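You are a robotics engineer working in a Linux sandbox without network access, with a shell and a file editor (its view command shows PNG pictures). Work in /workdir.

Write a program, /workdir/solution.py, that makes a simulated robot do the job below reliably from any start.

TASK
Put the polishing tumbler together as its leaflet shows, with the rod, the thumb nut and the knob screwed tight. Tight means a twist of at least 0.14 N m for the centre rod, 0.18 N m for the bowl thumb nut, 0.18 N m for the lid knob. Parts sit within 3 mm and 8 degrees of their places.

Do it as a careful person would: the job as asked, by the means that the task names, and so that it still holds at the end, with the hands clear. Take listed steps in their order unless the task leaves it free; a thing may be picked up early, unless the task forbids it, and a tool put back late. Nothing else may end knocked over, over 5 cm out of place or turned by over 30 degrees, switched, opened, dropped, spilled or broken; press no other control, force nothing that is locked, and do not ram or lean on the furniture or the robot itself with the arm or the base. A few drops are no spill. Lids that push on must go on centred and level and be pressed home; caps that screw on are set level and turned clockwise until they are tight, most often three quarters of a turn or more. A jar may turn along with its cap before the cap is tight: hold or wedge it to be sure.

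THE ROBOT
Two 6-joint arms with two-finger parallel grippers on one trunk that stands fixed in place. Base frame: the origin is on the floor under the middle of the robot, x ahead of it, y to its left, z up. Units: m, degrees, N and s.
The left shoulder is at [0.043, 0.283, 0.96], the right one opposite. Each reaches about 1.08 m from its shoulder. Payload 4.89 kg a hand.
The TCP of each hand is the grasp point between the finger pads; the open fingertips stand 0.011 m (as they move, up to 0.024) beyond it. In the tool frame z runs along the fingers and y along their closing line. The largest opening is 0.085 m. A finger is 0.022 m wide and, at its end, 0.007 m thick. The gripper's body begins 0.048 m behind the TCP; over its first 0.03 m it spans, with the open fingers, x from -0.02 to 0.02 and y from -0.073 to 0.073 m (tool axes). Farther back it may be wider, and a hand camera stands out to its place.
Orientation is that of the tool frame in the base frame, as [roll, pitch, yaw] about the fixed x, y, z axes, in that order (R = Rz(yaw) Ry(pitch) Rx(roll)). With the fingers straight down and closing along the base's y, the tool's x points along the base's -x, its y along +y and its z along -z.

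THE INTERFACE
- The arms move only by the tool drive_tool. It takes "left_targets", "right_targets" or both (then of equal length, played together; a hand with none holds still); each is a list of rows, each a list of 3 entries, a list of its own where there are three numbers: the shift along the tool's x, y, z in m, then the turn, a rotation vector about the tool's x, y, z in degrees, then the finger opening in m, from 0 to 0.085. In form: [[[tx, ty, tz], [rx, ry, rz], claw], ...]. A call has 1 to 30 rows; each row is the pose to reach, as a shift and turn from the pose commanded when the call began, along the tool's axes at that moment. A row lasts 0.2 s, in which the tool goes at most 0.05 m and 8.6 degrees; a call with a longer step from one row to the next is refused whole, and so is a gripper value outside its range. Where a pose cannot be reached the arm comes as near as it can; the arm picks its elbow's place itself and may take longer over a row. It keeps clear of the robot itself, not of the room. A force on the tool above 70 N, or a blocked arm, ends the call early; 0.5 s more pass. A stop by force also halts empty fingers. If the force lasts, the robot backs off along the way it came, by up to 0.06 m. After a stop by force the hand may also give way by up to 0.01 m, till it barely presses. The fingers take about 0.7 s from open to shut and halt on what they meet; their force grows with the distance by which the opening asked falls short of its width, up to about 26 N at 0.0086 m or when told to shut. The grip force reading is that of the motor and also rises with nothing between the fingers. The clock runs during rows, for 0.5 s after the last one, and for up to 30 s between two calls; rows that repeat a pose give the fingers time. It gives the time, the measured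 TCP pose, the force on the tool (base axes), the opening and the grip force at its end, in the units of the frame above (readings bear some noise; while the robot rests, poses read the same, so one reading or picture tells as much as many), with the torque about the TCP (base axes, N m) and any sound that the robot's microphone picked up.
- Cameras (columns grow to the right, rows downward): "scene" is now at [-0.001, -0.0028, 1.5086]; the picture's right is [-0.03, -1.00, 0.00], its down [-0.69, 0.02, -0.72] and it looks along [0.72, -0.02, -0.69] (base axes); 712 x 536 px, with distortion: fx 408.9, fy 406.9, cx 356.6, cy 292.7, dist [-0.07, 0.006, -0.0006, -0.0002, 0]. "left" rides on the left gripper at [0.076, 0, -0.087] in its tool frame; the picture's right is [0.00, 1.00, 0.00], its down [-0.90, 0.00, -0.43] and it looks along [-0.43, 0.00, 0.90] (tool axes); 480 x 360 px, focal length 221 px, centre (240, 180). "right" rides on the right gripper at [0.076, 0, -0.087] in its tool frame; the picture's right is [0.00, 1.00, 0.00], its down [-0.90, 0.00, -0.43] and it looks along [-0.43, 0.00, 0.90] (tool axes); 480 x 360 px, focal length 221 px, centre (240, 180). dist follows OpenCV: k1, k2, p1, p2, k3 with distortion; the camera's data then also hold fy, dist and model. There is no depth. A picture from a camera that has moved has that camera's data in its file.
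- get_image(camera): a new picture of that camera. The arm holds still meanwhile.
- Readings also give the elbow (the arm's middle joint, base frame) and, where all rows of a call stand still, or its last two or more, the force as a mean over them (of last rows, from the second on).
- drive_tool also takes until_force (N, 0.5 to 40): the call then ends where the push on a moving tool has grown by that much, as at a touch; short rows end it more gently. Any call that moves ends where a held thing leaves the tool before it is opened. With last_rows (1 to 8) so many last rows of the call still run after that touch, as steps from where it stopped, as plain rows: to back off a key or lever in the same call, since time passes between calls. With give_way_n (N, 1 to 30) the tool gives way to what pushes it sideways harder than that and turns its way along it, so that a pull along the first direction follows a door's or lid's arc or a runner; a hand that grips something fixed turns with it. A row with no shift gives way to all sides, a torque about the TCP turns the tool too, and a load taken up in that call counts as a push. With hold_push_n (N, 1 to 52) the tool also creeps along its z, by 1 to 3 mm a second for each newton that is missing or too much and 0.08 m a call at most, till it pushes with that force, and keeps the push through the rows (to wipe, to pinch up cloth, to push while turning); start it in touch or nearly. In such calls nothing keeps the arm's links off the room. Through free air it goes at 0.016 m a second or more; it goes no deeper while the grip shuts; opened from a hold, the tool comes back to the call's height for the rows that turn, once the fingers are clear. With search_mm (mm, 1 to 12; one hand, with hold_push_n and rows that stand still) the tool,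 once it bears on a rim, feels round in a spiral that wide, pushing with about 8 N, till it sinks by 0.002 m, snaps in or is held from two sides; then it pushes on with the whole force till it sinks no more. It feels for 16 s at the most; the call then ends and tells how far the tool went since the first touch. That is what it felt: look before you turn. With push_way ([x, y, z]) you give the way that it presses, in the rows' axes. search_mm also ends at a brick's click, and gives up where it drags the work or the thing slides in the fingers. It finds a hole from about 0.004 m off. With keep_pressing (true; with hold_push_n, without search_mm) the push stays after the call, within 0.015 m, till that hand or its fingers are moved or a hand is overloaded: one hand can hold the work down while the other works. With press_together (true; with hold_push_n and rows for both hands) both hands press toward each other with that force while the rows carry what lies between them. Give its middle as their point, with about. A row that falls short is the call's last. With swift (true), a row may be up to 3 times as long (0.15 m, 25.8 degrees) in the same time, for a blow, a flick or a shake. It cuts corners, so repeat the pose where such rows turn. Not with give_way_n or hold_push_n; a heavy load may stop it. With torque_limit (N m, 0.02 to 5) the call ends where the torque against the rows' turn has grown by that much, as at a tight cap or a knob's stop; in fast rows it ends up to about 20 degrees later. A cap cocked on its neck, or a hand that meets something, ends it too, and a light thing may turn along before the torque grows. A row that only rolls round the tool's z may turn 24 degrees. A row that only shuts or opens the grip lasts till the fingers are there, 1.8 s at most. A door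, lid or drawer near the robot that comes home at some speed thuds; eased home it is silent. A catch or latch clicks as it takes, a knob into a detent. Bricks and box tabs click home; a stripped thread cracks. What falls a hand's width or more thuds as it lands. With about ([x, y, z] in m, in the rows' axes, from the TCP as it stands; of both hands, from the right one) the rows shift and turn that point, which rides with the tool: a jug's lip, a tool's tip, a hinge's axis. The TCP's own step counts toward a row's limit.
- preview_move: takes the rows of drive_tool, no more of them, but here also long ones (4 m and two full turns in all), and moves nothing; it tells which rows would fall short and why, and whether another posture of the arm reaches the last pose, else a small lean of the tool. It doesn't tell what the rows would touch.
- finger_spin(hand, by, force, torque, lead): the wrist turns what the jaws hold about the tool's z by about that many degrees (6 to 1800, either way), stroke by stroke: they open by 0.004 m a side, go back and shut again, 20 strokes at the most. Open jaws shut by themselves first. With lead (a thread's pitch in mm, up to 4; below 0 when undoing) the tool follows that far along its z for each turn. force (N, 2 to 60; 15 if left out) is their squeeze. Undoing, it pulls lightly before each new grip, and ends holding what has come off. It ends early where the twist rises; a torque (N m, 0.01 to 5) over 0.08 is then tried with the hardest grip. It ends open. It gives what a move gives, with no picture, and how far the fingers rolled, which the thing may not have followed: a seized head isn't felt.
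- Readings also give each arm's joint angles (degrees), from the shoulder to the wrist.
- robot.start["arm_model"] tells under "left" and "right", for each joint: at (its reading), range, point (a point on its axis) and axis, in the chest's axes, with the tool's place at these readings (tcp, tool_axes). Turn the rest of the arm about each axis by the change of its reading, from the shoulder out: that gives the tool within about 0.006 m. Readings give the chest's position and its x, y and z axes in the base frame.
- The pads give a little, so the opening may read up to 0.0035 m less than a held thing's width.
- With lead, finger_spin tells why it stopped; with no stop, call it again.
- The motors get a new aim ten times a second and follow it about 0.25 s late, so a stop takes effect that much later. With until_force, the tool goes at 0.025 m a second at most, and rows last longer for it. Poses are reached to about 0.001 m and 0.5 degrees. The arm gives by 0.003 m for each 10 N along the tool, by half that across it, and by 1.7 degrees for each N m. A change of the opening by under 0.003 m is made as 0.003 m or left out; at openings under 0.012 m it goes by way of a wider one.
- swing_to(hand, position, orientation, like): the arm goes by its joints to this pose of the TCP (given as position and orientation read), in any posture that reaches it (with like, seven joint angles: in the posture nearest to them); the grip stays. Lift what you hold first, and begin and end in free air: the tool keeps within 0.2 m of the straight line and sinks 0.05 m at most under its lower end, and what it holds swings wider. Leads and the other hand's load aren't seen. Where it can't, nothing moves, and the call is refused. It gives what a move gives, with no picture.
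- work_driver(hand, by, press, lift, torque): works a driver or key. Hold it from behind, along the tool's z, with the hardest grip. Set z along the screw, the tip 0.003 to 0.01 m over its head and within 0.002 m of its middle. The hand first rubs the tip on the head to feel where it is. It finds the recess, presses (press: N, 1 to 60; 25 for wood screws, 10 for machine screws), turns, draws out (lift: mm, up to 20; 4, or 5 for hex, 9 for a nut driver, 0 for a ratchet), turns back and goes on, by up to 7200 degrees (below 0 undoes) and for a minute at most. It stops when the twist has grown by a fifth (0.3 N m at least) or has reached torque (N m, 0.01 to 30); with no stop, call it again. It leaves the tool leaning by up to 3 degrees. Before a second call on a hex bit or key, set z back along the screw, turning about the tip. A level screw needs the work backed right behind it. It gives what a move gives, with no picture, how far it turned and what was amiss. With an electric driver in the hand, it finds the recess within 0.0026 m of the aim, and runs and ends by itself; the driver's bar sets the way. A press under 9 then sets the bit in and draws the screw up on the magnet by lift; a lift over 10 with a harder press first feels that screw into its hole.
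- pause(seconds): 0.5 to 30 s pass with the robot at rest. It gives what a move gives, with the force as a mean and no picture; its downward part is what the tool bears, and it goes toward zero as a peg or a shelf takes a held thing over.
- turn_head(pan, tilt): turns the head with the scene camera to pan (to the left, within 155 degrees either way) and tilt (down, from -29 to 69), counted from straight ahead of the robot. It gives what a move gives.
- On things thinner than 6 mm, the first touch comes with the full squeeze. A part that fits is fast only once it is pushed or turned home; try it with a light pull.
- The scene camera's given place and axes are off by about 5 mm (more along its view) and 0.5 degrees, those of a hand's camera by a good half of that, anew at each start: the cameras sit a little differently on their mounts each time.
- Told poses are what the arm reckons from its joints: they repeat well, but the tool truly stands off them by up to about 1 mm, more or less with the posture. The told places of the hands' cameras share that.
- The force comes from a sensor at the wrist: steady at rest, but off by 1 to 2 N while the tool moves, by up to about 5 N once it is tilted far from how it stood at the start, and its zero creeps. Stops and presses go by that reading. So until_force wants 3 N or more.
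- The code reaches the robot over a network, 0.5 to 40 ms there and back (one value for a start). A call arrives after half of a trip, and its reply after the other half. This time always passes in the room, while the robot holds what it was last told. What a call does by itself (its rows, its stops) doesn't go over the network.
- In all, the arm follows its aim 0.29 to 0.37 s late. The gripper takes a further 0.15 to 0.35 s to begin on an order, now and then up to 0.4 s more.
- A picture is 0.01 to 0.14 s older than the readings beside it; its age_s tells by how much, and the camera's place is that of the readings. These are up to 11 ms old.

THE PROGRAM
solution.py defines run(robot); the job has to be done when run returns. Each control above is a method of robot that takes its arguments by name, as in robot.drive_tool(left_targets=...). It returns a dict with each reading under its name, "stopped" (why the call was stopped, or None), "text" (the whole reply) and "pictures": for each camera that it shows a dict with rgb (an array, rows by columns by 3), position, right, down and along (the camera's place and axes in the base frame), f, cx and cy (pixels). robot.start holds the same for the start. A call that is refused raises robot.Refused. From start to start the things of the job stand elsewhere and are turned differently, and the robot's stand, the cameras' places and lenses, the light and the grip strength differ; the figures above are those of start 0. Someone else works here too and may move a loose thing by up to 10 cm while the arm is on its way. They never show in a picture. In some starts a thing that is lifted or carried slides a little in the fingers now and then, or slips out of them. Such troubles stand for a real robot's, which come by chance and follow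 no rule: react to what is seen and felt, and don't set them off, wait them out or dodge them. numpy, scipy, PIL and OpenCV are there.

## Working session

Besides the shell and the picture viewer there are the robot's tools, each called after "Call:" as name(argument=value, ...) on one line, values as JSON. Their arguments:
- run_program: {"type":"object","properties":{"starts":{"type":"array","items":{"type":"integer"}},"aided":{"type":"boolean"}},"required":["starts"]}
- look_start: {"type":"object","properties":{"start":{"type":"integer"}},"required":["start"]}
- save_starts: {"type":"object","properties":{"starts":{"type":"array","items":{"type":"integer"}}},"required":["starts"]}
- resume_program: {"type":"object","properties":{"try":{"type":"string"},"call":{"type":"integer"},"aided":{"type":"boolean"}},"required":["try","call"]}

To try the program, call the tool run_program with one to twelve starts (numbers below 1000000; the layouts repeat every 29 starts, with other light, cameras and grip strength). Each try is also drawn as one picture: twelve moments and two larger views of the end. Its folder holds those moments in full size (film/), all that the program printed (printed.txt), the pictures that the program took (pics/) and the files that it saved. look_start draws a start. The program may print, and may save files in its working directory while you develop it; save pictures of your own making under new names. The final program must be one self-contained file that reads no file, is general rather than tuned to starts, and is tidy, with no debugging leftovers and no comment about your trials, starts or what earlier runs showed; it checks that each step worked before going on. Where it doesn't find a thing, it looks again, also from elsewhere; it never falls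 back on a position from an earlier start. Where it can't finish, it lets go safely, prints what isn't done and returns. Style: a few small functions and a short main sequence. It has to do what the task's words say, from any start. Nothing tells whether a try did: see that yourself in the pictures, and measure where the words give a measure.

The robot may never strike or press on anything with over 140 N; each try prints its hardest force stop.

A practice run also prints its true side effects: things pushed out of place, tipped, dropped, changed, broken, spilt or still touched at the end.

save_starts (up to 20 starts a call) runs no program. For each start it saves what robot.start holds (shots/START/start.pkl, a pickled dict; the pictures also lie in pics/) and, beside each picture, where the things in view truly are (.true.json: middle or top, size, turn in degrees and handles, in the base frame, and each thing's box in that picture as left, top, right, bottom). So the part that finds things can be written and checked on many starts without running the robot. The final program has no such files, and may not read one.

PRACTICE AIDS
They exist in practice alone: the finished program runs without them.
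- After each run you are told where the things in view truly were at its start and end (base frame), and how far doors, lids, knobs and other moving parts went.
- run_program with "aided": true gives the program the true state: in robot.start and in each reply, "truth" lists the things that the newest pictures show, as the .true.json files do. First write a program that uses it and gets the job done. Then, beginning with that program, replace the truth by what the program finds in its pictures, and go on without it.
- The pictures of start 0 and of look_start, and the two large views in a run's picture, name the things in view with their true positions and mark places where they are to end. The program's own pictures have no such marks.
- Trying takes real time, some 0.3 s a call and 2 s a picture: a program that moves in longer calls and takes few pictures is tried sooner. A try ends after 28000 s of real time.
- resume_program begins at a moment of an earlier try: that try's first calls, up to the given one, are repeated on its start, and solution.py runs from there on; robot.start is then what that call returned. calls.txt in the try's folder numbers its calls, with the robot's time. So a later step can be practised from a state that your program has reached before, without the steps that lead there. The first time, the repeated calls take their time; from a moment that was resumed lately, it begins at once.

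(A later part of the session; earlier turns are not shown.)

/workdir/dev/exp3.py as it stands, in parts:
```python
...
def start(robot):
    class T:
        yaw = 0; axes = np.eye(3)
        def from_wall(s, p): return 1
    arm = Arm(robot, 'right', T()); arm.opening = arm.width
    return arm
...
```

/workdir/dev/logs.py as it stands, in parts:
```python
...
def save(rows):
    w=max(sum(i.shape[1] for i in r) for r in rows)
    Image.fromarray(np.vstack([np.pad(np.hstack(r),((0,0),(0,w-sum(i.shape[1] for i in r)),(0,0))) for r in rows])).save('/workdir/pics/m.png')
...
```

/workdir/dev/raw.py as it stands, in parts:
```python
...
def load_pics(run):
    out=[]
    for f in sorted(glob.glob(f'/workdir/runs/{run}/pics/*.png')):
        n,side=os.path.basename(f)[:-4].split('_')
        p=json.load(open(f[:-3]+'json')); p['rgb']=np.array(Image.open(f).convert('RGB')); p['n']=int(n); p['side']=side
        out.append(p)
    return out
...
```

```bash
cd /workdir; cat dev/debug.py; cat dev/raw.py; cat dev/logs.py; for r in 810017 810024; do echo == $r; ls runs/044_start$r; cat runs/044_start$r/printed.txt | cut -c1-600; ls runs/044_start$r/pics | grep png | tr '\n' ' '; echo; done
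```

```text
# ================================================================ DEBUG LAYER
import pickle as _pk, time as _time, traceback as _tb
np.set_printoptions(suppress=True, linewidth=220, precision=1)
_DROP = {}; _LATE = 0; _STOP = 99; _DRAG = (); _RESUME = None
_ALL = {'spring': 0.15, 'motor plate': 0.3, 'cushion': 0.2, 'centre rod': 0.4, 'bowl': 0.3, 'thumb nut': 0.4, 'lid': 0.3, 'washer': 0.6, 'knob': 0.5}
_D = {'clock': 0, 'truth': [], 'pics': [], 'sum': [], 't0': _time.time()}
_TN = {'base': 'tumbler base', 'spring': 'coil spring', 'motor plate': 'motor plate', 'cushion': 'rubber cushion', 'centre rod': 'centre rod', 'bowl': 'tumbler bowl', 'thumb nut': 'bowl thumb nut', 'lid': 'tumbler lid', 'washer': 'lid washer', 'knob': 'lid knob'}
def _log(*a): print('[%4.0f #%d]' % (_D['clock'], _D.get('n', 0)), *a)
def _err(part):
    c = part.at(part.kind.height / 2)
    T = [t for t in _D['truth'] or [] if t['name'] == _TN[part.kind.name]]
    s = '%s at %s tilt %.0f hd %.0f turn %.1f sc %.2f' % (part.kind.name, (part.foot - TABLE_TOP * UP) * 1000, tilt(part.axis), heading(part.axis), part.turn, part.score)
    if T:
        t = min(T, key=lambda t: norm(c - t['centre']))
        s += ' | ERR %s tilt %s turn %.0f' % ((c - t['centre']) * 1000, t['tilt'], (t['yaw'] + 45) % 90)
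    return s
class _Robot:
    def __init__(s, r): s.r = r; s.start = r.start; s.Refused = r.Refused
    def __getattr__(s, name):
        def call(**kw):
            key = next((k for k in kw if 'targets' in k), None); dropped = False
            if _D.get('drop') is not None and name == 'drive_tool' and len(kw) == 1 and kw[key][0][2] == 0:
                rows = kw[key]; d = norm(np.diff([[0, 0, 0]] + [w[0] for w in rows], axis=0), axis=1).cumsum()
                if d[-1] > _D['drop']:
                    i = int(np.searchsorted(d, _D['drop'])); rows = (rows + rows[-1:] * 3)[:min(i + 4, 30)]
                    kw[key] = [[w[0], w[1], _D['dropw'] if j >= i else 0] for j, w in enumerate(rows)]; dropped = True; _D['drop'] = None
                else: _D['drop'] -= d[-1]
            if _D.get('late') and name == 'drive_tool' and len(kw) == 1 and kw[key][0][2] == 0:
                a, goal, lim = _D['late']; rows = kw[key]; hit = [norm((a.tcp + a.axes @ w[0] - goal)[:2]) < lim for w in rows]
                if any(hit):
                    i = hit.index(True); rows = (rows + rows[-1:] * 3)[:min(i + 4, 30)]
                    kw[key] = [[w[0], w[1], _D['dropw'] if j >= i else 0] for j, w in enumerate(rows)]; dropped = True; _D['late'] = None; _log('LATE DROP %.0f' % (lim * 1000))
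            r = getattr(s.r, name)(**kw); _D['n'] = _D.get('n', 0) + 1
            if dropped:
                r = dict(s.r.drive_tool(**{key: [[[0, 0, 0], [0, 0, 0], 0]]}), stopped='DROP'); _D['n'] += 1
            _D['clock'] = r.get('clock', _D['clock'])
            if name == 'get_image':
                _D['truth'] = r.get('truth'); p = r['pictures'][kw['camera']]
                _D['pics'].append({**{k: v for k, v in p.items() if k != 'rgb'}, 'png': cv2.imencode('.png', p['rgb'])[1], 'n': _D['n'], 'side': kw['camera'], 'truth': r.get('truth'), 'tag': _D.get('tag')})
                return r
            std = ('clock', 'left_', 'right_', 'chest', 'head', 'left joints', 'right joints', 'stops so far')
            extra = ' | '.join(l.split('; the commanded')[0] for l in r['text'].split('\n') if not l.startswith(std)).replace('the force on the tool changed by as much as was asked', 'touch')
            side = kw.get('hand') or ('left' if 'left_targets' in kw else 'right')
            if extra or norm(r[side + '_contact_force']) > 7:
                _log('     ', side[0], name, [k for k in kw if 'targets' not in k], (np.array(r[side + '_position']) - TABLE_TOP * UP) * 1000, 'F', r[side + '_contact_force'], 'w %.1f' % (r[side + '_width'] * 1000), extra)
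            return r
        return call
def _wrap(name, before=None, after=None):
    f = globals()[name]
    def g(*a, **k):
        if before: before(*a, **k)
        try: r = f(*a, **k)
        except Trouble as e:
            if name in ('handle', 'survey', 'draw_near', 'free_hands'): _log('TROUBLE', e); _D['sum'].append('T%d:%s' % (a[0].done, ' '.join(w for w in str(e).split('): ')[-1].split(';')[0].split() if w not in 'the it to be is their on' + LEAFLET[min(a[0].done, 11)].name)[:16]))
            raise
        if after: after(r, *a, **k)
        return r
    globals()[name] = g
def _tag(b, what): _D['tag'] = (what, _pk.dumps({'done': b.done, 'mount': {a.side: a.mount for a in b.arms}, 'tint': {a.side: a.tint for a in b.arms}, 'base': b.base and (b.base.foot, b.base.turn), 'loose': [(p.kind.name, p.foot, p.axis, p.turn) for p in b.loose]}))
_wrap('survey', lambda b: _tag(b, 'survey'), lambda r, b: [_log('  survey', _err(p).split(' | ')[0]) for p in [b.base] + b.loose])
_wrap('gauge', lambda b, a: _tag(b, 'gauge'), lambda r, b, a: _log('gauge', a.side, _err(b.crown()), 'mount', a.mount))
_wrap('inspect', lambda b, a, p: _tag(b, 'inspect %d' % b.loose.index(p)), lambda r, b, a, p: _log('inspect', a.side, _err(p)))
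_wrap('pick', lambda b, g: _log('  pick tool tilt %.0f roll %.0f width %.0f open %.0f bite %.1f cost %.0f' % (tilt(-g.axes[:, 2]), g.arm.posture(g.tcp, g.axes)[2], g.width * 1000, g.opening * 1000, g.bite * 1000, g.cost)), lambda r, b, g: (_D.update(hold=(g.part, g.tcp, g.axes)), _arm_drop(b, g), _log('  gripped w %.1f' % (g.arm.width * 1000), (g.tcp - TABLE_TOP * UP) * 1000)))
def _arm_drop(b, g):
    _D['drop'] = None; rng = _D['rng']
    if b.done not in _D.setdefault('tried', set()) and rng.random() < _DROP.get(g.part.kind.name, 0):
        _D['drop'] = 0.02 + min(rng.exponential(0.12), 0.35); _D['dropw'] = g.width + 0.012
    _D['tried'].add(b.done); _D['late'] = None
def _arm_late(b, g, p, goal):
    rng = _D['rng']; first = _D.setdefault('first', rng.integers(3, 11))
    if _LATE and b.done >= first and b.done not in _D.setdefault('tried2', set()):
        _D['tried2'].add(b.done); _D['dropw'] = g.width + 0.012
        _D['late'] = (g.arm, g.bringing(goal)[0], rng.uniform(0.005, 0.06 if p.kind is SPRING else 0.14 if p.kind in LARGE else 0.1))
_wrap('insert', _arm_late)
def _inhand(r, b, a, tcp, axes, load=None):
    if load is not None and _D['aided']:
        _D['tag'] = ('hand', None); a.robot.get_image(camera=a.side); p, t, x = _D['hold']; R = a.axes @ x.T
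        _log('  in hand', _err(replace(p, foot=a.tcp + R @ (p.foot - t), axis=R @ p.axis, turn=(p.turn + heading(R[:, 0])) % 90)), 'tool tilt %.0f yaw %.0f w %.1f' % (tilt(-axes[:, 2]), heading(axes[:, 1]) - 90, a.width * 1000))
def _inhand2(r, b, a, tcp, axes, load=None):
    if not _D.get('skirt'): _inhand(r, b, a, tcp, axes, load)
_wrap('travel', None, _inhand2); _wrap('skirt', lambda *a: _D.update(skirt=1), lambda *a: _D.update(skirt=0))
_wrap('on_post', None, lambda r, a: _log('  on post', r))
_wrap('lower', None, lambda r, b, g, p, goal, *_: _log('  lowered', (g.arm.tcp - g.bringing(goal)[0]) * 1000))
_wrap('insert', None, lambda r, b, g, p, goal, *_: _log('  inserted', (g.arm.tcp - g.bringing(goal)[0]) * 1000))
def _felt(r, a, seat):
    _log('  FELT %s %.1f' % (seat.kind.name, r)); _D['sum'].append('%s%.0f' % (seat.kind.name.split()[-1][0], r))
    if _D['aided']: _D['tag'] = ('felt', None); a.robot.get_image(camera=a.side); _log('  seat', _err(seat))
_wrap('feel', None, _felt); _wrap('handle'); _wrap('draw_near'); _wrap('free_hands')
def _stop(b):
    if b.done >= _STOP: raise GiveUp('debug stop')
    if b.done in _DRAG:
        a = b.turner; w = a.within; d = 0.015 * unit((a.shoulder - b.base.foot) * (1, 1, 0))
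        a.within = lambda tcp, axes: tcp + d if abs(tcp[2] - 0.99) < 1e-6 and norm(tcp - b.base.at(250)) < 1e-6 else w(tcp, axes)
        try: draw_near(b)
        except Trouble: free_hands(b); survey(b)
        del a.within
_wrap('do_step', _stop); _wrap('lies_true', lambda b, a, p: _tag(b, 'true'), lambda r, b, a, p: _log('  lies true', r, _err(p)))
_run = run
if _RESUME:
    _init = Bench.__init__
    def _init2(b, robot):
        _init(b, robot); b.done, x, y, turn = _RESUME; b.surveys = 1; _D['base'] = Part(BASE, np.array([x, y, TABLE_TOP]), UP, turn)
        for a in b.arms: a.opening = WIDE_OPEN if a.width > 0.08 else 0
    Bench.__init__ = _init2
    _wrap('free_hands', lambda b: setattr(b, 'base', b.base or _D['base']))
if _LATE: ATTEMPTS = 6
def run(robot):
    _D['aided'] = 'truth' in robot.start; _D['rng'] = np.random.default_rng()
    if 'scene' not in robot.start['pictures']: robot.start['pictures']['scene'] = robot.get_image(camera='scene')['pictures']['scene']
    try: _run(_Robot(robot))
    except Exception: _tb.print_exc(); print(_tb.format_exc()); _D['sum'].append('EXC')
    _pk.dump({'start': {k: v for k, v in robot.start.items()}, 'pics': _D['pics'][:80]}, open('log.pkl', 'wb'))
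    for i in range(80, len(_D['pics']), 80): _pk.dump(_D['pics'][i:i + 80], open('more%03d.pkl' % i, 'wb'))
    print(' ' * 2500)
    print('SUM t=%.0f real=%.0f' % (_D['clock'], _time.time() - _D['t0']), ' '.join(k + ('x%d' % n if n > 1 else '') for k, n in ((k, len(list(g))) for k, g in __import__('itertools').groupby(_D['sum']))))
from logs import *
import json,os
def load_pics(run):
    out=[]
    for f in sorted(glob.glob(f'/workdir/runs/{run}/pics/*.png')):
        n,side=os.path.basename(f)[:-4].split('_')
        p=json.load(open(f[:-3]+'json')); p['rgb']=np.array(Image.open(f).convert('RGB')); p['n']=int(n); p['side']=side
        out.append(p)
    return out
class A:
    def __init__(s,side): s.side=side; s.tint=None; s.mount=np.zeros(6)
def views(P,arms):
    V=[]
    for p in P:
        a=arms[p['side']]
        if a.tint is None: a.tint=table_tint(p['rgb'])
        V.append(View(p,a))
    return V
import sys,pickle,glob; sys.path.insert(0,'/workdir/dev')
import main
from main import *
from PIL import Image
np.set_printoptions(suppress=True,linewidth=220,precision=1)
TN={'base': 'tumbler base', 'spring': 'coil spring', 'motor plate': 'motor plate', 'cushion': 'rubber cushion', 'centre rod': 'centre rod', 'bowl': 'tumbler bowl', 'thumb nut': 'bowl thumb nut', 'lid': 'tumbler lid', 'washer': 'lid washer', 'knob': 'lid knob'}
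KN={k.name:k for k in LEAFLET+[BASE]}
def groups(run):
    """yield (what, n, bench, views, truth)"""
    L=pickle.load(open(f'/workdir/runs/{run}/log.pkl','rb'))
    for f in sorted(glob.glob(f'/workdir/runs/{run}/more*.pkl')): L['pics']+=pickle.load(open(f,'rb'))
    class R: start=L['start']
    b=Bench(R); G=[]
    for p in L['pics']:
        if not G or G[-1][0] is not p['tag']: G.append((p['tag'],[]))
        G[-1][1].append(p)
    for tag,P in G:
        def load(tag=tag,P=P):
            A={a.side:a for a in b.arms}
            if tag[1]:
                S=pickle.loads(tag[1]); b.done=S['done']
                b.base=S['base'] and Part(BASE,S['base'][0],UP,S['base'][1])
                b.loose=[Part(KN[n],f,a,t) for n,f,a,t in S['loose']]
                for k,a in A.items(): a.mount,a.tint=S['mount'][k],S['tint'][k]
            V=[]
            for p in P:
                p=dict(p,rgb=cv2.imdecode(p['png'],1)); a=A[p['side']]
                if a.tint is None: a.tint=table_tint(p['rgb'])
                V.append(View(p,a))
            return b,V
        name=None
        if tag[0].startswith('inspect'): name=pickle.loads(tag[1])['loose'][int(tag[0].split()[1])][0]
        T={}
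        for p in P:
            for t in p['truth'] or []: T[(t['name'],*np.round(t['centre'],2))]=t
        yield tag[0],name,P[-1]['n'],load,list(T.values())
def crop(v,c,r=60,size=300,parts=(),m=None):
    u=v.project(c); s=size/(2*r)
    M=np.array([[s,0,-(u[0]-r)*s],[0,s,-(u[1]-r)*s]])
    src=v.picture['rgb'] if m is None else np.dstack([((v.maps[m]+1)*127)]*2+[(v.maps[m]*v.clear+1)*127]).astype(np.uint8)
    im=cv2.warpAffine(src,M,(size,size),flags=cv2.INTER_CUBIC)
    for p in parts:
        for q in outline(p,v,True)[1]: cv2.circle(im,tuple(((q-u+r)*s).round().astype(int).tolist()),1,(0,255,255) if m is None else (255,0,0),-1)
    return im
def save(rows):
    w=max(sum(i.shape[1] for i in r) for r in rows)
    Image.fromarray(np.vstack([np.pad(np.hstack(r),((0,0),(0,w-sum(i.shape[1] for i in r)),(0,0))) for r in rows])).save('/workdir/pics/m.png')
if __name__=='__main__':
    rows=[]
    for a in sys.argv[1:]:
        run,n=a.split(':')[:2]; r=int((a.split(':')+[60])[2])
        for what,name,k,load,T in groups(run):
            if name and k>=int(n):
                b,V=load(); p=b.loose[int(what.split()[1])]
                c=p.at(p.kind.height/2)
                rows.append([crop(v,c,r,260) for v in V[:3]]+[crop(v,c,r,260,m=p.kind.colour,parts=[p]) for v in V[:3]]); break
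    save(rows)
== 810017
calls.txt
film
film.png
pics
printed.txt
solution.py
cushion: no hand gets at the cushion
000_left.png 000_right.png 000_scene.png 005_left.png 007_left.png 011_right.png 014_right.png 016_right.png 018_right.png 021_right.png 023_right.png 026_right.png 029_right.png 031_right.png 034_right.png 037_right.png 039_right.png 067_right.png 070_right.png 072_right.png 098_right.png 101_right.png 103_right.png 128_left.png 131_left.png 133_left.png 135_left.png 138_left.png 140_left.png 165_left.png 167_left.png 169_left.png 171_left.png 174_left.png 176_left.png 197_left.png 200_left.png 202_left.png 206_right.png 209_right.png 211_right.png 214_right.png 216_right.png 218_right.png 237_left.png 239_left.png 241_left.png 243_left.png 248_right.png 250_right.png 252_right.png 254_right.png 257_right.png 259_right.png 261_right.png 277_right.png 279_right.png 281_right.png 299_right.png 302_right.png 305_right.png 336_right.png 338_right.png 340_right.png 362_right.png 364_right.png 366_right.png 400_right.png 402_right.png 404_right.png 427_right.png 429_right.png 431_right.png 455_right.png 457_right.png 459_right.png 
== 810024
calls.txt
film
film.png
pics
printed.txt
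solution.py
cushion: stopped in row 9 (left hand): the held thing left the tool; the commanded pose is now the measured one
centre rod: stopped in row 5 (right hand): the held thing left the tool; the commanded pose is now the measured one
centre rod: stopped in row 4 (right hand): the held thing left the tool; the commanded pose is now the measured one
000_left.png 000_right.png 000_scene.png 005_left.png 007_left.png 009_left.png 012_left.png 016_right.png 018_right.png 020_right.png 023_right.png 026_right.png 029_right.png 031_right.png 047_right.png 050_right.png 052_right.png 055_right.png 058_right.png 060_right.png 088_right.png 091_right.png 093_right.png 118_left.png 120_left.png 122_left.png 125_left.png 127_left.png 129_left.png 147_left.png 149_left.png 151_left.png 175_left.png 178_left.png 180_left.png 205_left.png 207_left.png 209_left.png 211_left.png 214_left.png 216_left.png 237_left.png 239_left.png 241_left.png 243_left.png 246_left.png 248_left.png 251_left.png 253_left.png 255_left.png 267_left.png 269_left.png 271_left.png 274_left.png 278_right.png 280_right.png 282_right.png 284_right.png 286_right.png 289_right.png 291_right.png 301_right.png 305_right.png 308_right.png 328_right.png 331_right.png 333_right.png 342_left.png 345_left.png 347_left.png 349_left.png 353_right.png 355_right.png 357_right.png 359_right.png 362_right.png 364_right.png 366_right.png 377_right.png 379_right.png 381_right.png 398_right.png 400_right.png 403_right.png 413_left.png 415_left.png 419_right.png 421_right.png 423_right.png 425_right.png 427_right.png 429_right.png 432_right.png 434_right.png 436_right.png 447_right.png 449_right.png 452_right.png 468_right.png 470_right.png 472_right.png 501_right.png 503_right.png 506_right.png 527_right.png 529_right.png 531_right.png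 561_right.png 563_right.png 566_right.png 588_right.png 590_right.png 592_right.png 612_right.png 614_right.png 616_right.png 
```

```bash
cd /workdir; sed -n 210,285p runs/044_start810017/calls.txt | cut -c1-220; echo; sed -n 245,312p runs/044_start810024/calls.txt | cut -c1-220
```

```text
210 444.6 s drive_tool
211 444.6 s get_image
212 446.7 s drive_tool
213 446.7 s get_image
214 448.8 s drive_tool
215 448.8 s get_image
216 481.5 s drive_tool
217 481.5 s get_image
218 487.7 s drive_tool
219 487.7 s get_image
220 491.2 s drive_tool
221 491.2 s get_image
222 493.0 s drive_tool
223 494.2 s drive_tool
224 496.0 s drive_tool
225 502.1 s drive_tool
226 503.4 s drive_tool
227 504.2 s drive_tool
228 505.3 s drive_tool
229 506.4 s drive_tool
230 510.0 s drive_tool
231 511.3 s drive_tool
232 520.2 s drive_tool
233 523.5 s drive_tool
234 525.1 s drive_tool
235 526.4 s drive_tool
236 526.4 s get_image
237 532.5 s drive_tool
238 532.6 s get_image
239 536.3 s drive_tool
240 536.3 s get_image
241 545.9 s drive_tool
242 547.2 s drive_tool
243 550.2 s drive_tool
244 551.5 s drive_tool
245 553.2 s drive_tool
246 557.8 s drive_tool
247 560.3 s drive_tool
248 563.4 s drive_tool
249 564.4 s drive_tool
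250 565.7 s drive_tool
251 566.7 s drive_tool
252 569.2 s drive_tool
253 575.9 s drive_tool
254 577.3 s drive_tool
255 579.4 s drive_tool
256 579.4 s get_image
257 585.5 s drive_tool
258 586.8 s drive_tool
259 586.8 s get_image
260 587.9 s drive_tool
261 591.4 s drive_tool
262 591.4 s get_image
263 596.0 s drive_tool
264 597.2 s drive_tool
265 603.3 s drive_tool
266 604.8 s drive_tool
267 606.6 s drive_tool
268 608.3 s drive_tool
269 609.6 s drive_tool
270 612.3 s drive_tool
271 613.5 s drive_tool
272 614.7 s drive_tool
273 615.8 s drive_tool
274 684.4 s finger_spin
275 689.0 s drive_tool
276 756.4 s finger_spin
277 761.0 s drive_tool
278 775.9 s finger_spin
279 777.0 s drive_tool
280 790.3 s finger_spin
281 791.4 s drive_tool
282 792.4 s drive_tool
283 795.6 s drive_tool
284 796.8 s drive_tool
285 798.9 s drive_tool

245 528.1 s drive_tool
246 528.1 s get_image
247 531.8 s drive_tool
248 531.9 s get_image
249 533.9 s drive_tool
250 535.1 s drive_tool
251 536.9 s drive_tool
252 543.5 s drive_tool
253 544.8 s drive_tool
254 547.1 s drive_tool
255 550.2 s drive_tool
256 551.7 s drive_tool
257 552.8 s drive_tool
258 552.8 s get_image
259 553.9 s drive_tool
260 560.0 s drive_tool
261 560.0 s get_image
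262 563.6 s drive_tool
263 564.7 s drive_tool
264 564.7 s get_image
265 571.2 s drive_tool
266 573.5 s drive_tool
267 576.6 s drive_tool
268 578.1 s drive_tool
269 580.0 s drive_tool
270 582.7 s drive_tool
271 584.0 s drive_tool
272 586.3 s drive_tool
273 587.6 s drive_tool
274 588.7 s drive_tool
275 590.5 s drive_tool
276 597.1 s drive_tool
277 599.4 s drive_tool
278 600.8 s drive_tool
279 610.4 s drive_tool
280 613.7 s drive_tool
281 615.4 s drive_tool
282 616.5 s drive_tool
283 616.5 s get_image
284 622.7 s drive_tool
285 622.7 s get_image
286 626.2 s drive_tool
287 626.3 s get_image
288 639.0 s drive_tool
289 640.1 s drive_tool
290 643.2 s drive_tool
291 644.7 s drive_tool
292 646.1 s drive_tool
293 647.4 s drive_tool
294 652.1 s drive_tool
295 654.6 s drive_tool
296 654.6 s get_image
297 656.5 s drive_tool
298 656.5 s get_image
299 658.8 s drive_tool
300 658.9 s get_image
301 660.8 s drive_tool
302 660.8 s get_image
303 664.1 s drive_tool
304 666.6 s drive_tool
305 668.3 s drive_tool
306 668.3 s get_image
307 670.5 s drive_tool
308 670.5 s get_image
309 672.6 s drive_tool
310 672.6 s get_image
311 674.7 s drive_tool
312 674.8 s get_image
```

```bash
cd /workdir/dev; cat > t61.py <<'E'
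from raw import *
import sys
run=sys.argv[1]; ns=[int(a) for a in sys.argv[2:]]
P={p['n']:p for p in load_pics(run) if p['n'] in ns}
ims=[]
for n in ns:
    im=P[n]['rgb'].copy(); cv2.putText(im,str(n),(5,20),0,0.7,(255,0,255),2); ims.append(im)
save([ims[i:i+3] for i in range(0,len(ims),3)])
E
OMP_NUM_THREADS=1 python t61.py 044_start810017 206 209 211 214 216 218 248 250 252 277 279 281
```

```text
(no output)
```

View /workdir/pics/m.png

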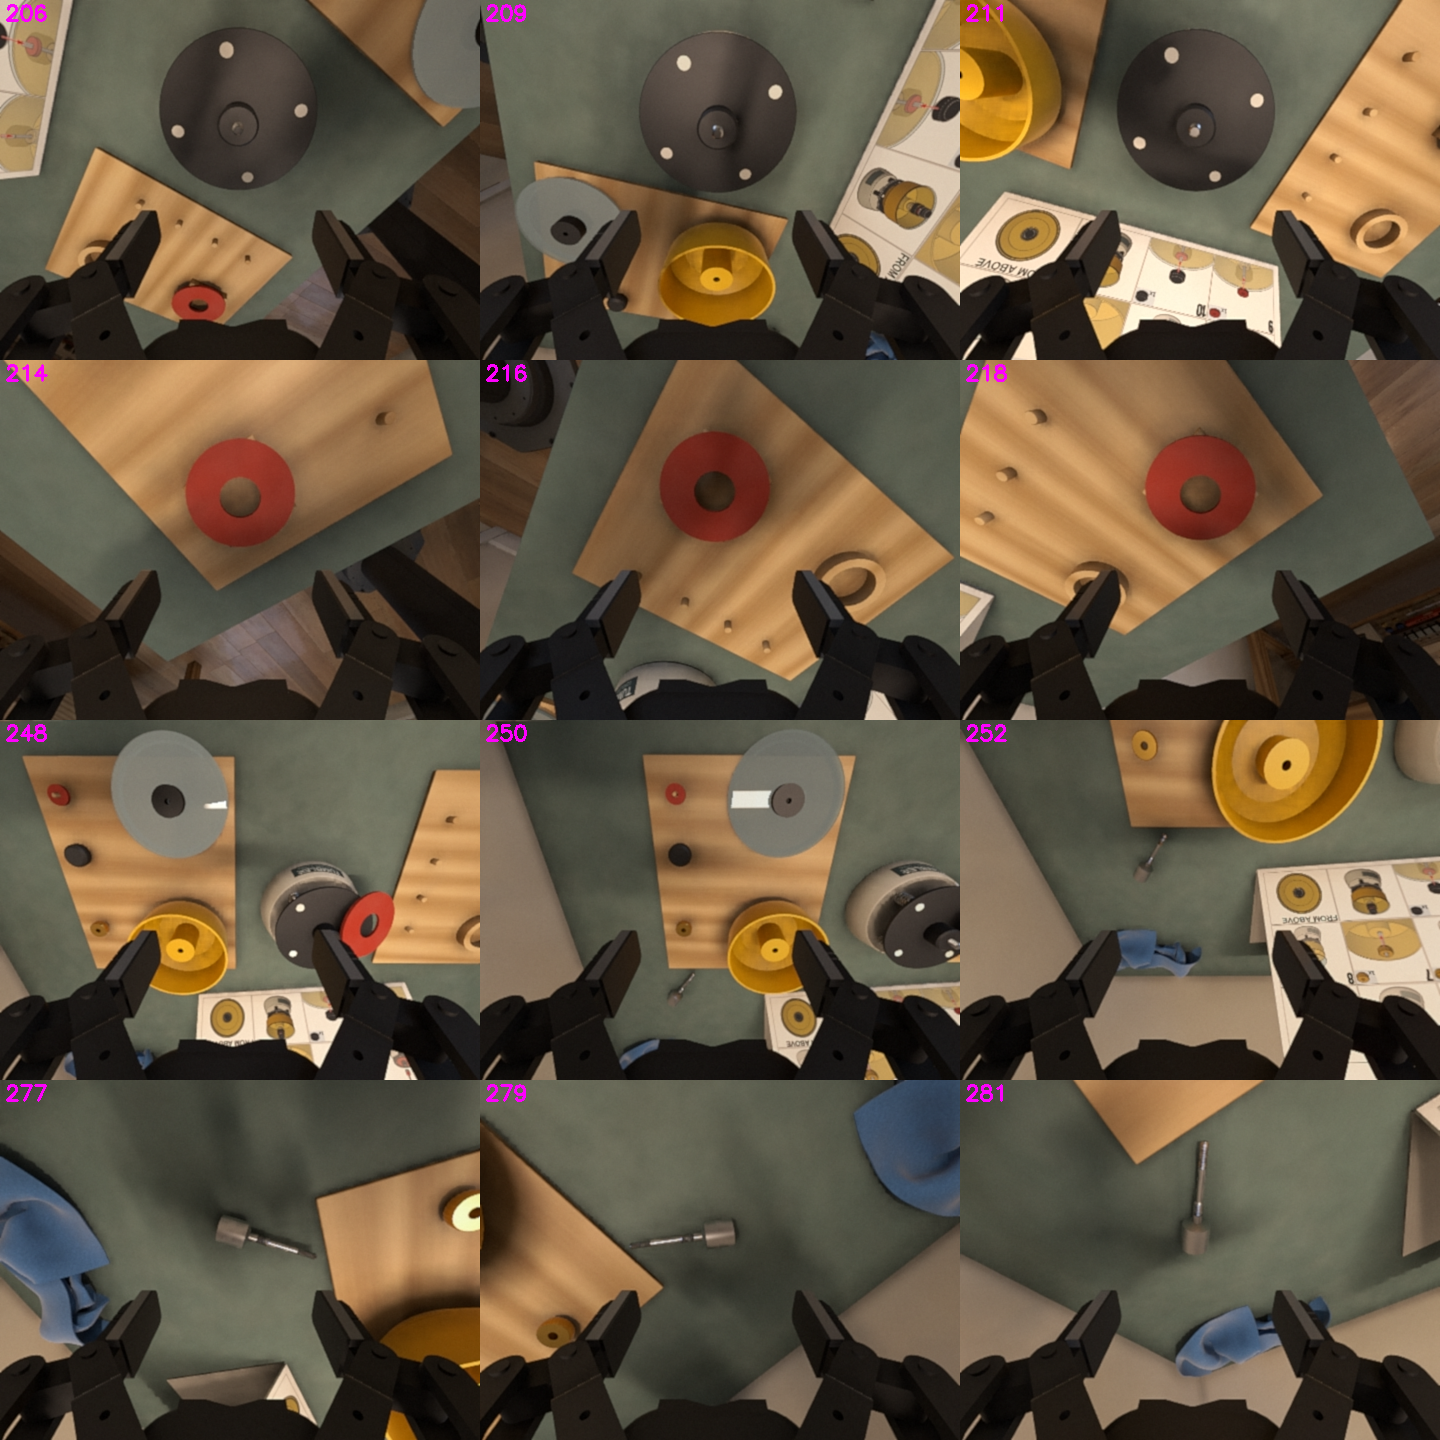

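```bash
cd /workdir/dev; OMP_NUM_THREADS=1 python t61.py 044_start810017 237 239 241 243 254 257 259 261 299; sed -n 186,212p ../runs/044_start810017/calls.txt; ls ../runs/044_start810017/film
```

```text
186 398.0 s drive_tool
187 399.7 s drive_tool
188 402.6 s drive_tool
189 403.9 s drive_tool
190 406.1 s drive_tool
191 407.4 s drive_tool
192 408.4 s drive_tool
193 409.5 s drive_tool
194 416.1 s drive_tool
195 417.5 s drive_tool
196 422.0 s drive_tool
197 425.8 s drive_tool
198 428.7 s drive_tool
199 428.7 s get_image
200 430.8 s drive_tool
201 430.8 s get_image
202 433.1 s drive_tool
203 433.1 s get_image
204 435.0 s drive_tool
205 435.1 s get_image
206 438.5 s drive_tool
207 441.4 s drive_tool
208 442.5 s drive_tool
209 442.5 s get_image
210 444.6 s drive_tool
211 444.6 s get_image
212 446.7 s drive_tool
00_0s.png
01_44s.png
02_86s.png
03_129s.png
04_183s.png
05_260s.png
06_329s.png
07_482s.png
08_756s.png
09_974s.png
10_1163s.png
11_1407s.png
```

View /workdir/pics/m.png

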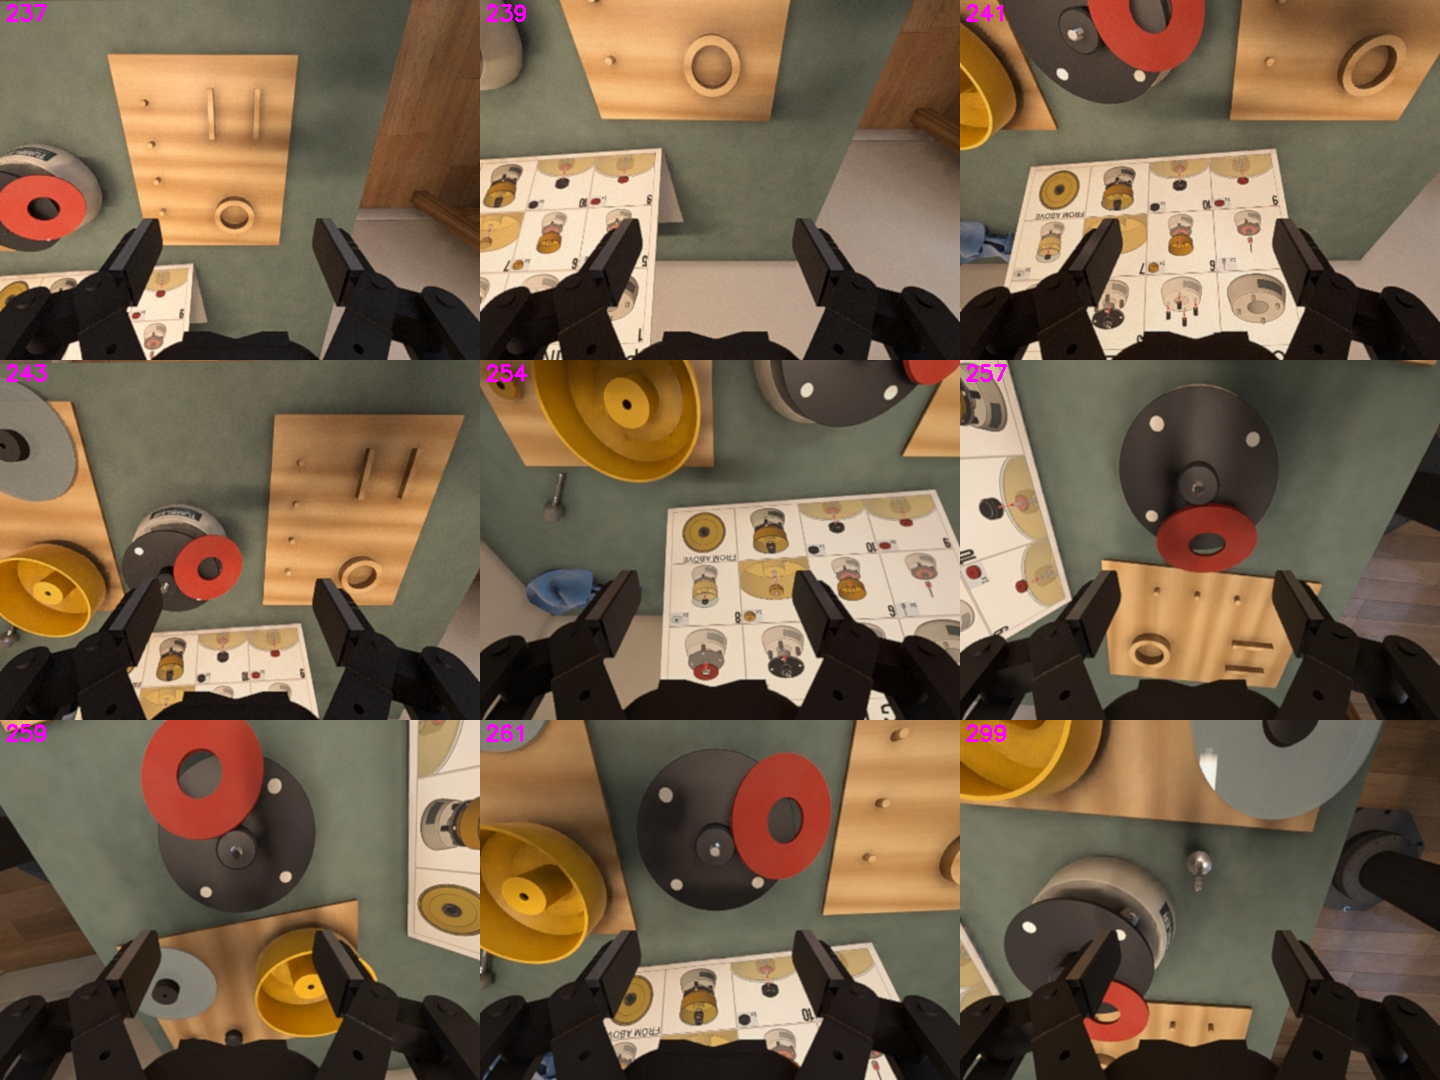

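```bash
cd /workdir; sed -n 168,199p runs/044_start810017/calls.txt; echo; grep -n "" runs/044_start810024/calls.txt | sed -n 195,250p; cat > solution.py <<'E'
import numpy as np
def run(robot):
    print({k: v for k, v in robot.start.items() if k.startswith('right') or k in ('clock', 'stopped')})
    for cam in ('right', 'scene'):
        r = robot.get_image(camera=cam)
        for t in r.get('truth') or []:
            if 'cushion' in t['name'] or 'plate' in t['name']: print(cam, t)
E
```

```text
168 357.2 s drive_tool
169 361.2 s drive_tool
170 363.3 s drive_tool
171 363.3 s get_image
172 369.4 s drive_tool
173 369.5 s get_image
174 373.0 s drive_tool
175 373.0 s get_image
176 377.2 s drive_tool
177 378.9 s drive_tool
178 378.9 s get_image
179 385.0 s drive_tool
180 385.0 s get_image
181 388.7 s drive_tool
182 388.7 s get_image
183 393.0 s drive_tool
184 394.3 s drive_tool
185 396.1 s drive_tool
186 398.0 s drive_tool
187 399.7 s drive_tool
188 402.6 s drive_tool
189 403.9 s drive_tool
190 406.1 s drive_tool
191 407.4 s drive_tool
192 408.4 s drive_tool
193 409.5 s drive_tool
194 416.1 s drive_tool
195 417.5 s drive_tool
196 422.0 s drive_tool
197 425.8 s drive_tool
198 428.7 s drive_tool
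199 428.7 s get_image

195:195 424.5 s drive_tool
196:196 427.4 s drive_tool
197:197 429.5 s drive_tool
198:198 429.5 s get_image
199:199 435.6 s drive_tool
200:200 435.7 s get_image
201:201 439.4 s drive_tool
202:202 439.4 s get_image
203:203 444.2 s drive_tool
204:204 444.2 s get_image
205:205 450.4 s drive_tool
206:206 450.4 s get_image
207:207 454.1 s drive_tool
208:208 454.2 s get_image
209:209 458.6 s drive_tool
210:210 460.1 s drive_tool
211:211 460.1 s get_image
212:212 466.2 s drive_tool
213:213 466.2 s get_image
214:214 469.8 s drive_tool
215:215 469.8 s get_image
216:216 474.6 s drive_tool
217:217 475.9 s drive_tool
218:218 477.8 s drive_tool
219:219 479.9 s drive_tool
220:220 481.6 s drive_tool
221:221 484.0 s drive_tool
222:222 485.3 s drive_tool
223:223 489.2 s drive_tool
224:224 491.9 s drive_tool
225:225 493.8 s drive_tool
226:226 493.8 s get_image
227:227 495.7 s drive_tool
228:228 495.8 s get_image
229:229 498.1 s drive_tool
230:230 498.1 s get_image
231:231 500.0 s drive_tool
232:232 500.1 s get_image
233:233 503.4 s drive_tool
234:234 506.5 s drive_tool
235:235 508.2 s drive_tool
236:236 508.2 s get_image
237:237 510.3 s drive_tool
238:238 510.3 s get_image
239:239 512.5 s drive_tool
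240:240 512.5 s get_image
241:241 514.6 s drive_tool
242:242 514.6 s get_image
243:243 521.9 s drive_tool
244:244 521.9 s get_image
245:245 528.1 s drive_tool
246:246 528.1 s get_image
247:247 531.8 s drive_tool
248:248 531.9 s get_image
249:249 533.9 s drive_tool
250:250 535.1 s drive_tool
```

Call:
resume_program(try="044_start810017", call=190, aided=true)

```text
start 810017: the program ran to its end; ended at 406 s after 2 calls; force stops 0; side effects: tumbler mat is still touched; picture: runs/045_start810017/film.png
truly, at the start (base frame, m): tumbler base middle [0.826, -0.082, 0.771], turned -92.0 degrees; coil spring middle [0.857, 0.031, 0.748], turned 179.0 degrees; coil spring middle [0.645, 0.09, 0.763], turned -115.0 degrees; coil spring middle [0.784, 0.073, 0.763], turned -2.0 degrees; coil spring middle [0.736, 0.095, 0.763], turned -47.0 degrees; motor plate middle [0.876, 0.222, 0.792], turned -91.0 degrees; rubber cushion middle [0.706, 0.223, 0.762], turned -91.0 degrees; tumbler bowl middle [0.875, -0.289, 0.783], turned -91.0 degrees; tumbler lid middle [0.662, -0.286, 0.76], turned 20.0 degrees; lid washer middle [0.654, -0.431, 0.758], turned -91.0 degrees; centre rod middle [1.005, -0.451, 0.753], turned -125.0 degrees; bowl thumb nut middle [0.861, -0.437, 0.755], turned -107.0 degrees; lid knob middle [0.734, -0.432, 0.757], turned -91.0 degrees; spring board middle [0.791, 0.182, 0.752], turned -91.0 degrees; bowl board middle [0.785, -0.338, 0.754], turned -91.0 degrees
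truly, at the end (base frame, m): tumbler base middle [0.826, -0.082, 0.771], turned -92.0 degrees; coil spring middle [0.862, -0.12, 0.805], turned 154.0 degrees; coil spring middle [0.789, -0.118, 0.805], turned -134.0 degrees; coil spring middle [0.791, -0.044, 0.805], turned 19.0 degrees; coil spring middle [0.865, -0.046, 0.805], turned -34.0 degrees; motor plate middle [0.827, -0.082, 0.814], turned -92.0 degrees; rubber cushion middle [0.827, -0.083, 0.857], turned -107.0 degrees; tumbler bowl middle [0.875, -0.289, 0.783], turned -91.0 degrees; tumbler lid middle [0.662, -0.286, 0.76], turned 20.0 degrees; bowl thumb nut middle [0.861, -0.437, 0.755], turned -107.0 degrees; bowl board middle [0.785, -0.338, 0.754], turned -91.0 degrees; tumbler leaflet middle [1.113, -0.066, 0.873], turned -86.0 degrees; spring board middle [0.79, 0.184, 0.752], turned -91.0 degrees
{'stopped': None, 'clock': 406.1, 'right_position': [0.8336, -0.1122, 0.8761], 'right_orientation': [-179.7, -0.1, -167.1], 'right_contact_force': [0.1, 0.2, -0.2], 'right_ft_torque': [-0.03, 0.01, 0.0], 'right_width': 0.0303, 'right_grasp_force': 27.1, 'right_joint angles': [12.5, 53.5, 0.0, 50.5, 103.9, 90.3, -0.4], 'right_elbow': [0.3919, -0.339, 1.2131], "right joints allow a turn about the tool's z of": [170.0, -170.0]}
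right {'name': 'motor plate', 'centre': [0.827, -0.082, 0.814], 'size': [0.132, 0.132, 0.089], 'yaw': -92.0, 'tilt': 0, 'foot_top_z': [0.77, 0.859]}
right {'name': 'rubber cushion', 'centre': [0.827, -0.083, 0.857], 'size': [0.092, 0.092, 0.004], 'yaw': -107.0, 'tilt': 0, 'foot_top_z': [0.855, 0.859]}
scene {'name': 'motor plate', 'centre': [0.827, -0.082, 0.814], 'size': [0.132, 0.132, 0.089], 'yaw': -92.0, 'tilt': 0, 'foot_top_z': [0.77, 0.859]}
scene {'name': 'rubber cushion', 'centre': [0.827, -0.083, 0.857], 'size': [0.092, 0.092, 0.004], 'yaw': -107.0, 'tilt': 0, 'foot_top_z': [0.855, 0.859]}
```

Call:
resume_program(try="044_start810017", call=192, aided=true)

```text
start 810017: the program ran to its end; ended at 408 s after 2 calls; force stops 0; side effects: none; picture: runs/046_start810017/film.png
truly, at the start (base frame, m): tumbler base middle [0.826, -0.082, 0.771], turned -92.0 degrees; coil spring middle [0.857, 0.031, 0.748], turned 179.0 degrees; coil spring middle [0.645, 0.09, 0.763], turned -115.0 degrees; coil spring middle [0.784, 0.073, 0.763], turned -2.0 degrees; coil spring middle [0.736, 0.095, 0.763], turned -47.0 degrees; motor plate middle [0.876, 0.222, 0.792], turned -91.0 degrees; rubber cushion middle [0.706, 0.223, 0.762], turned -91.0 degrees; tumbler bowl middle [0.875, -0.289, 0.783], turned -91.0 degrees; tumbler lid middle [0.662, -0.286, 0.76], turned 20.0 degrees; lid washer middle [0.654, -0.431, 0.758], turned -91.0 degrees; centre rod middle [1.005, -0.451, 0.753], turned -125.0 degrees; bowl thumb nut middle [0.861, -0.437, 0.755], turned -107.0 degrees; lid knob middle [0.734, -0.432, 0.757], turned -91.0 degrees; spring board middle [0.791, 0.182, 0.752], turned -91.0 degrees; bowl board middle [0.785,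 -0.338, 0.754], turned -91.0 degrees
truly, at the end (base frame, m): tumbler base middle [0.826, -0.082, 0.771], turned -92.0 degrees; coil spring middle [0.788, -0.117, 0.805], turned -134.0 degrees; coil spring middle [0.791, -0.043, 0.805], turned 19.0 degrees; motor plate middle [0.826, -0.081, 0.814], turned -92.0 degrees; rubber cushion middle [0.826, -0.078, 0.875], turned -108.0 degrees; tumbler bowl middle [0.875, -0.289, 0.783], turned -91.0 degrees; tumbler lid middle [0.662, -0.286, 0.76], turned 20.0 degrees; bowl board middle [0.785, -0.338, 0.754], turned -91.0 degrees; tumbler leaflet middle [1.113, -0.066, 0.873], turned -86.0 degrees; spring board middle [0.79, 0.184, 0.752], turned -91.0 degrees
{'stopped': None, 'clock': 408.4, 'right_position': [0.8335, -0.1121, 0.8936], 'right_orientation': [-179.7, 0.0, -167.1], 'right_contact_force': [0.6, -0.5, -0.4], 'right_ft_torque': [0.07, 0.06, -0.01], 'right_width': 0.0393, 'right_grasp_force': 0.1, 'right_joint angles': [12.5, 52.8, 0.0, 49.2, 102.0, 90.3, -0.4], 'right_elbow': [0.3889, -0.34, 1.2171], "right joints allow a turn about the tool's z of": [170.0, -170.0]}
right {'name': 'motor plate', 'centre': [0.826, -0.081, 0.814], 'size': [0.132, 0.132, 0.089], 'yaw': -92.0, 'tilt': 0, 'foot_top_z': [0.77, 0.859]}
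right {'name': 'rubber cushion', 'centre': [0.826, -0.078, 0.875], 'size': [0.092, 0.092, 0.004], 'yaw': -108.0, 'tilt': 1, 'foot_top_z': [0.872, 0.878]}
scene {'name': 'motor plate', 'centre': [0.826, -0.081, 0.814], 'size': [0.132, 0.132, 0.089], 'yaw': -92.0, 'tilt': 0, 'foot_top_z': [0.77, 0.859]}
scene {'name': 'rubber cushion', 'centre': [0.826, -0.078, 0.875], 'size': [0.092, 0.092, 0.004], 'yaw': -108.0, 'tilt': 1, 'foot_top_z': [0.872, 0.878]}
```

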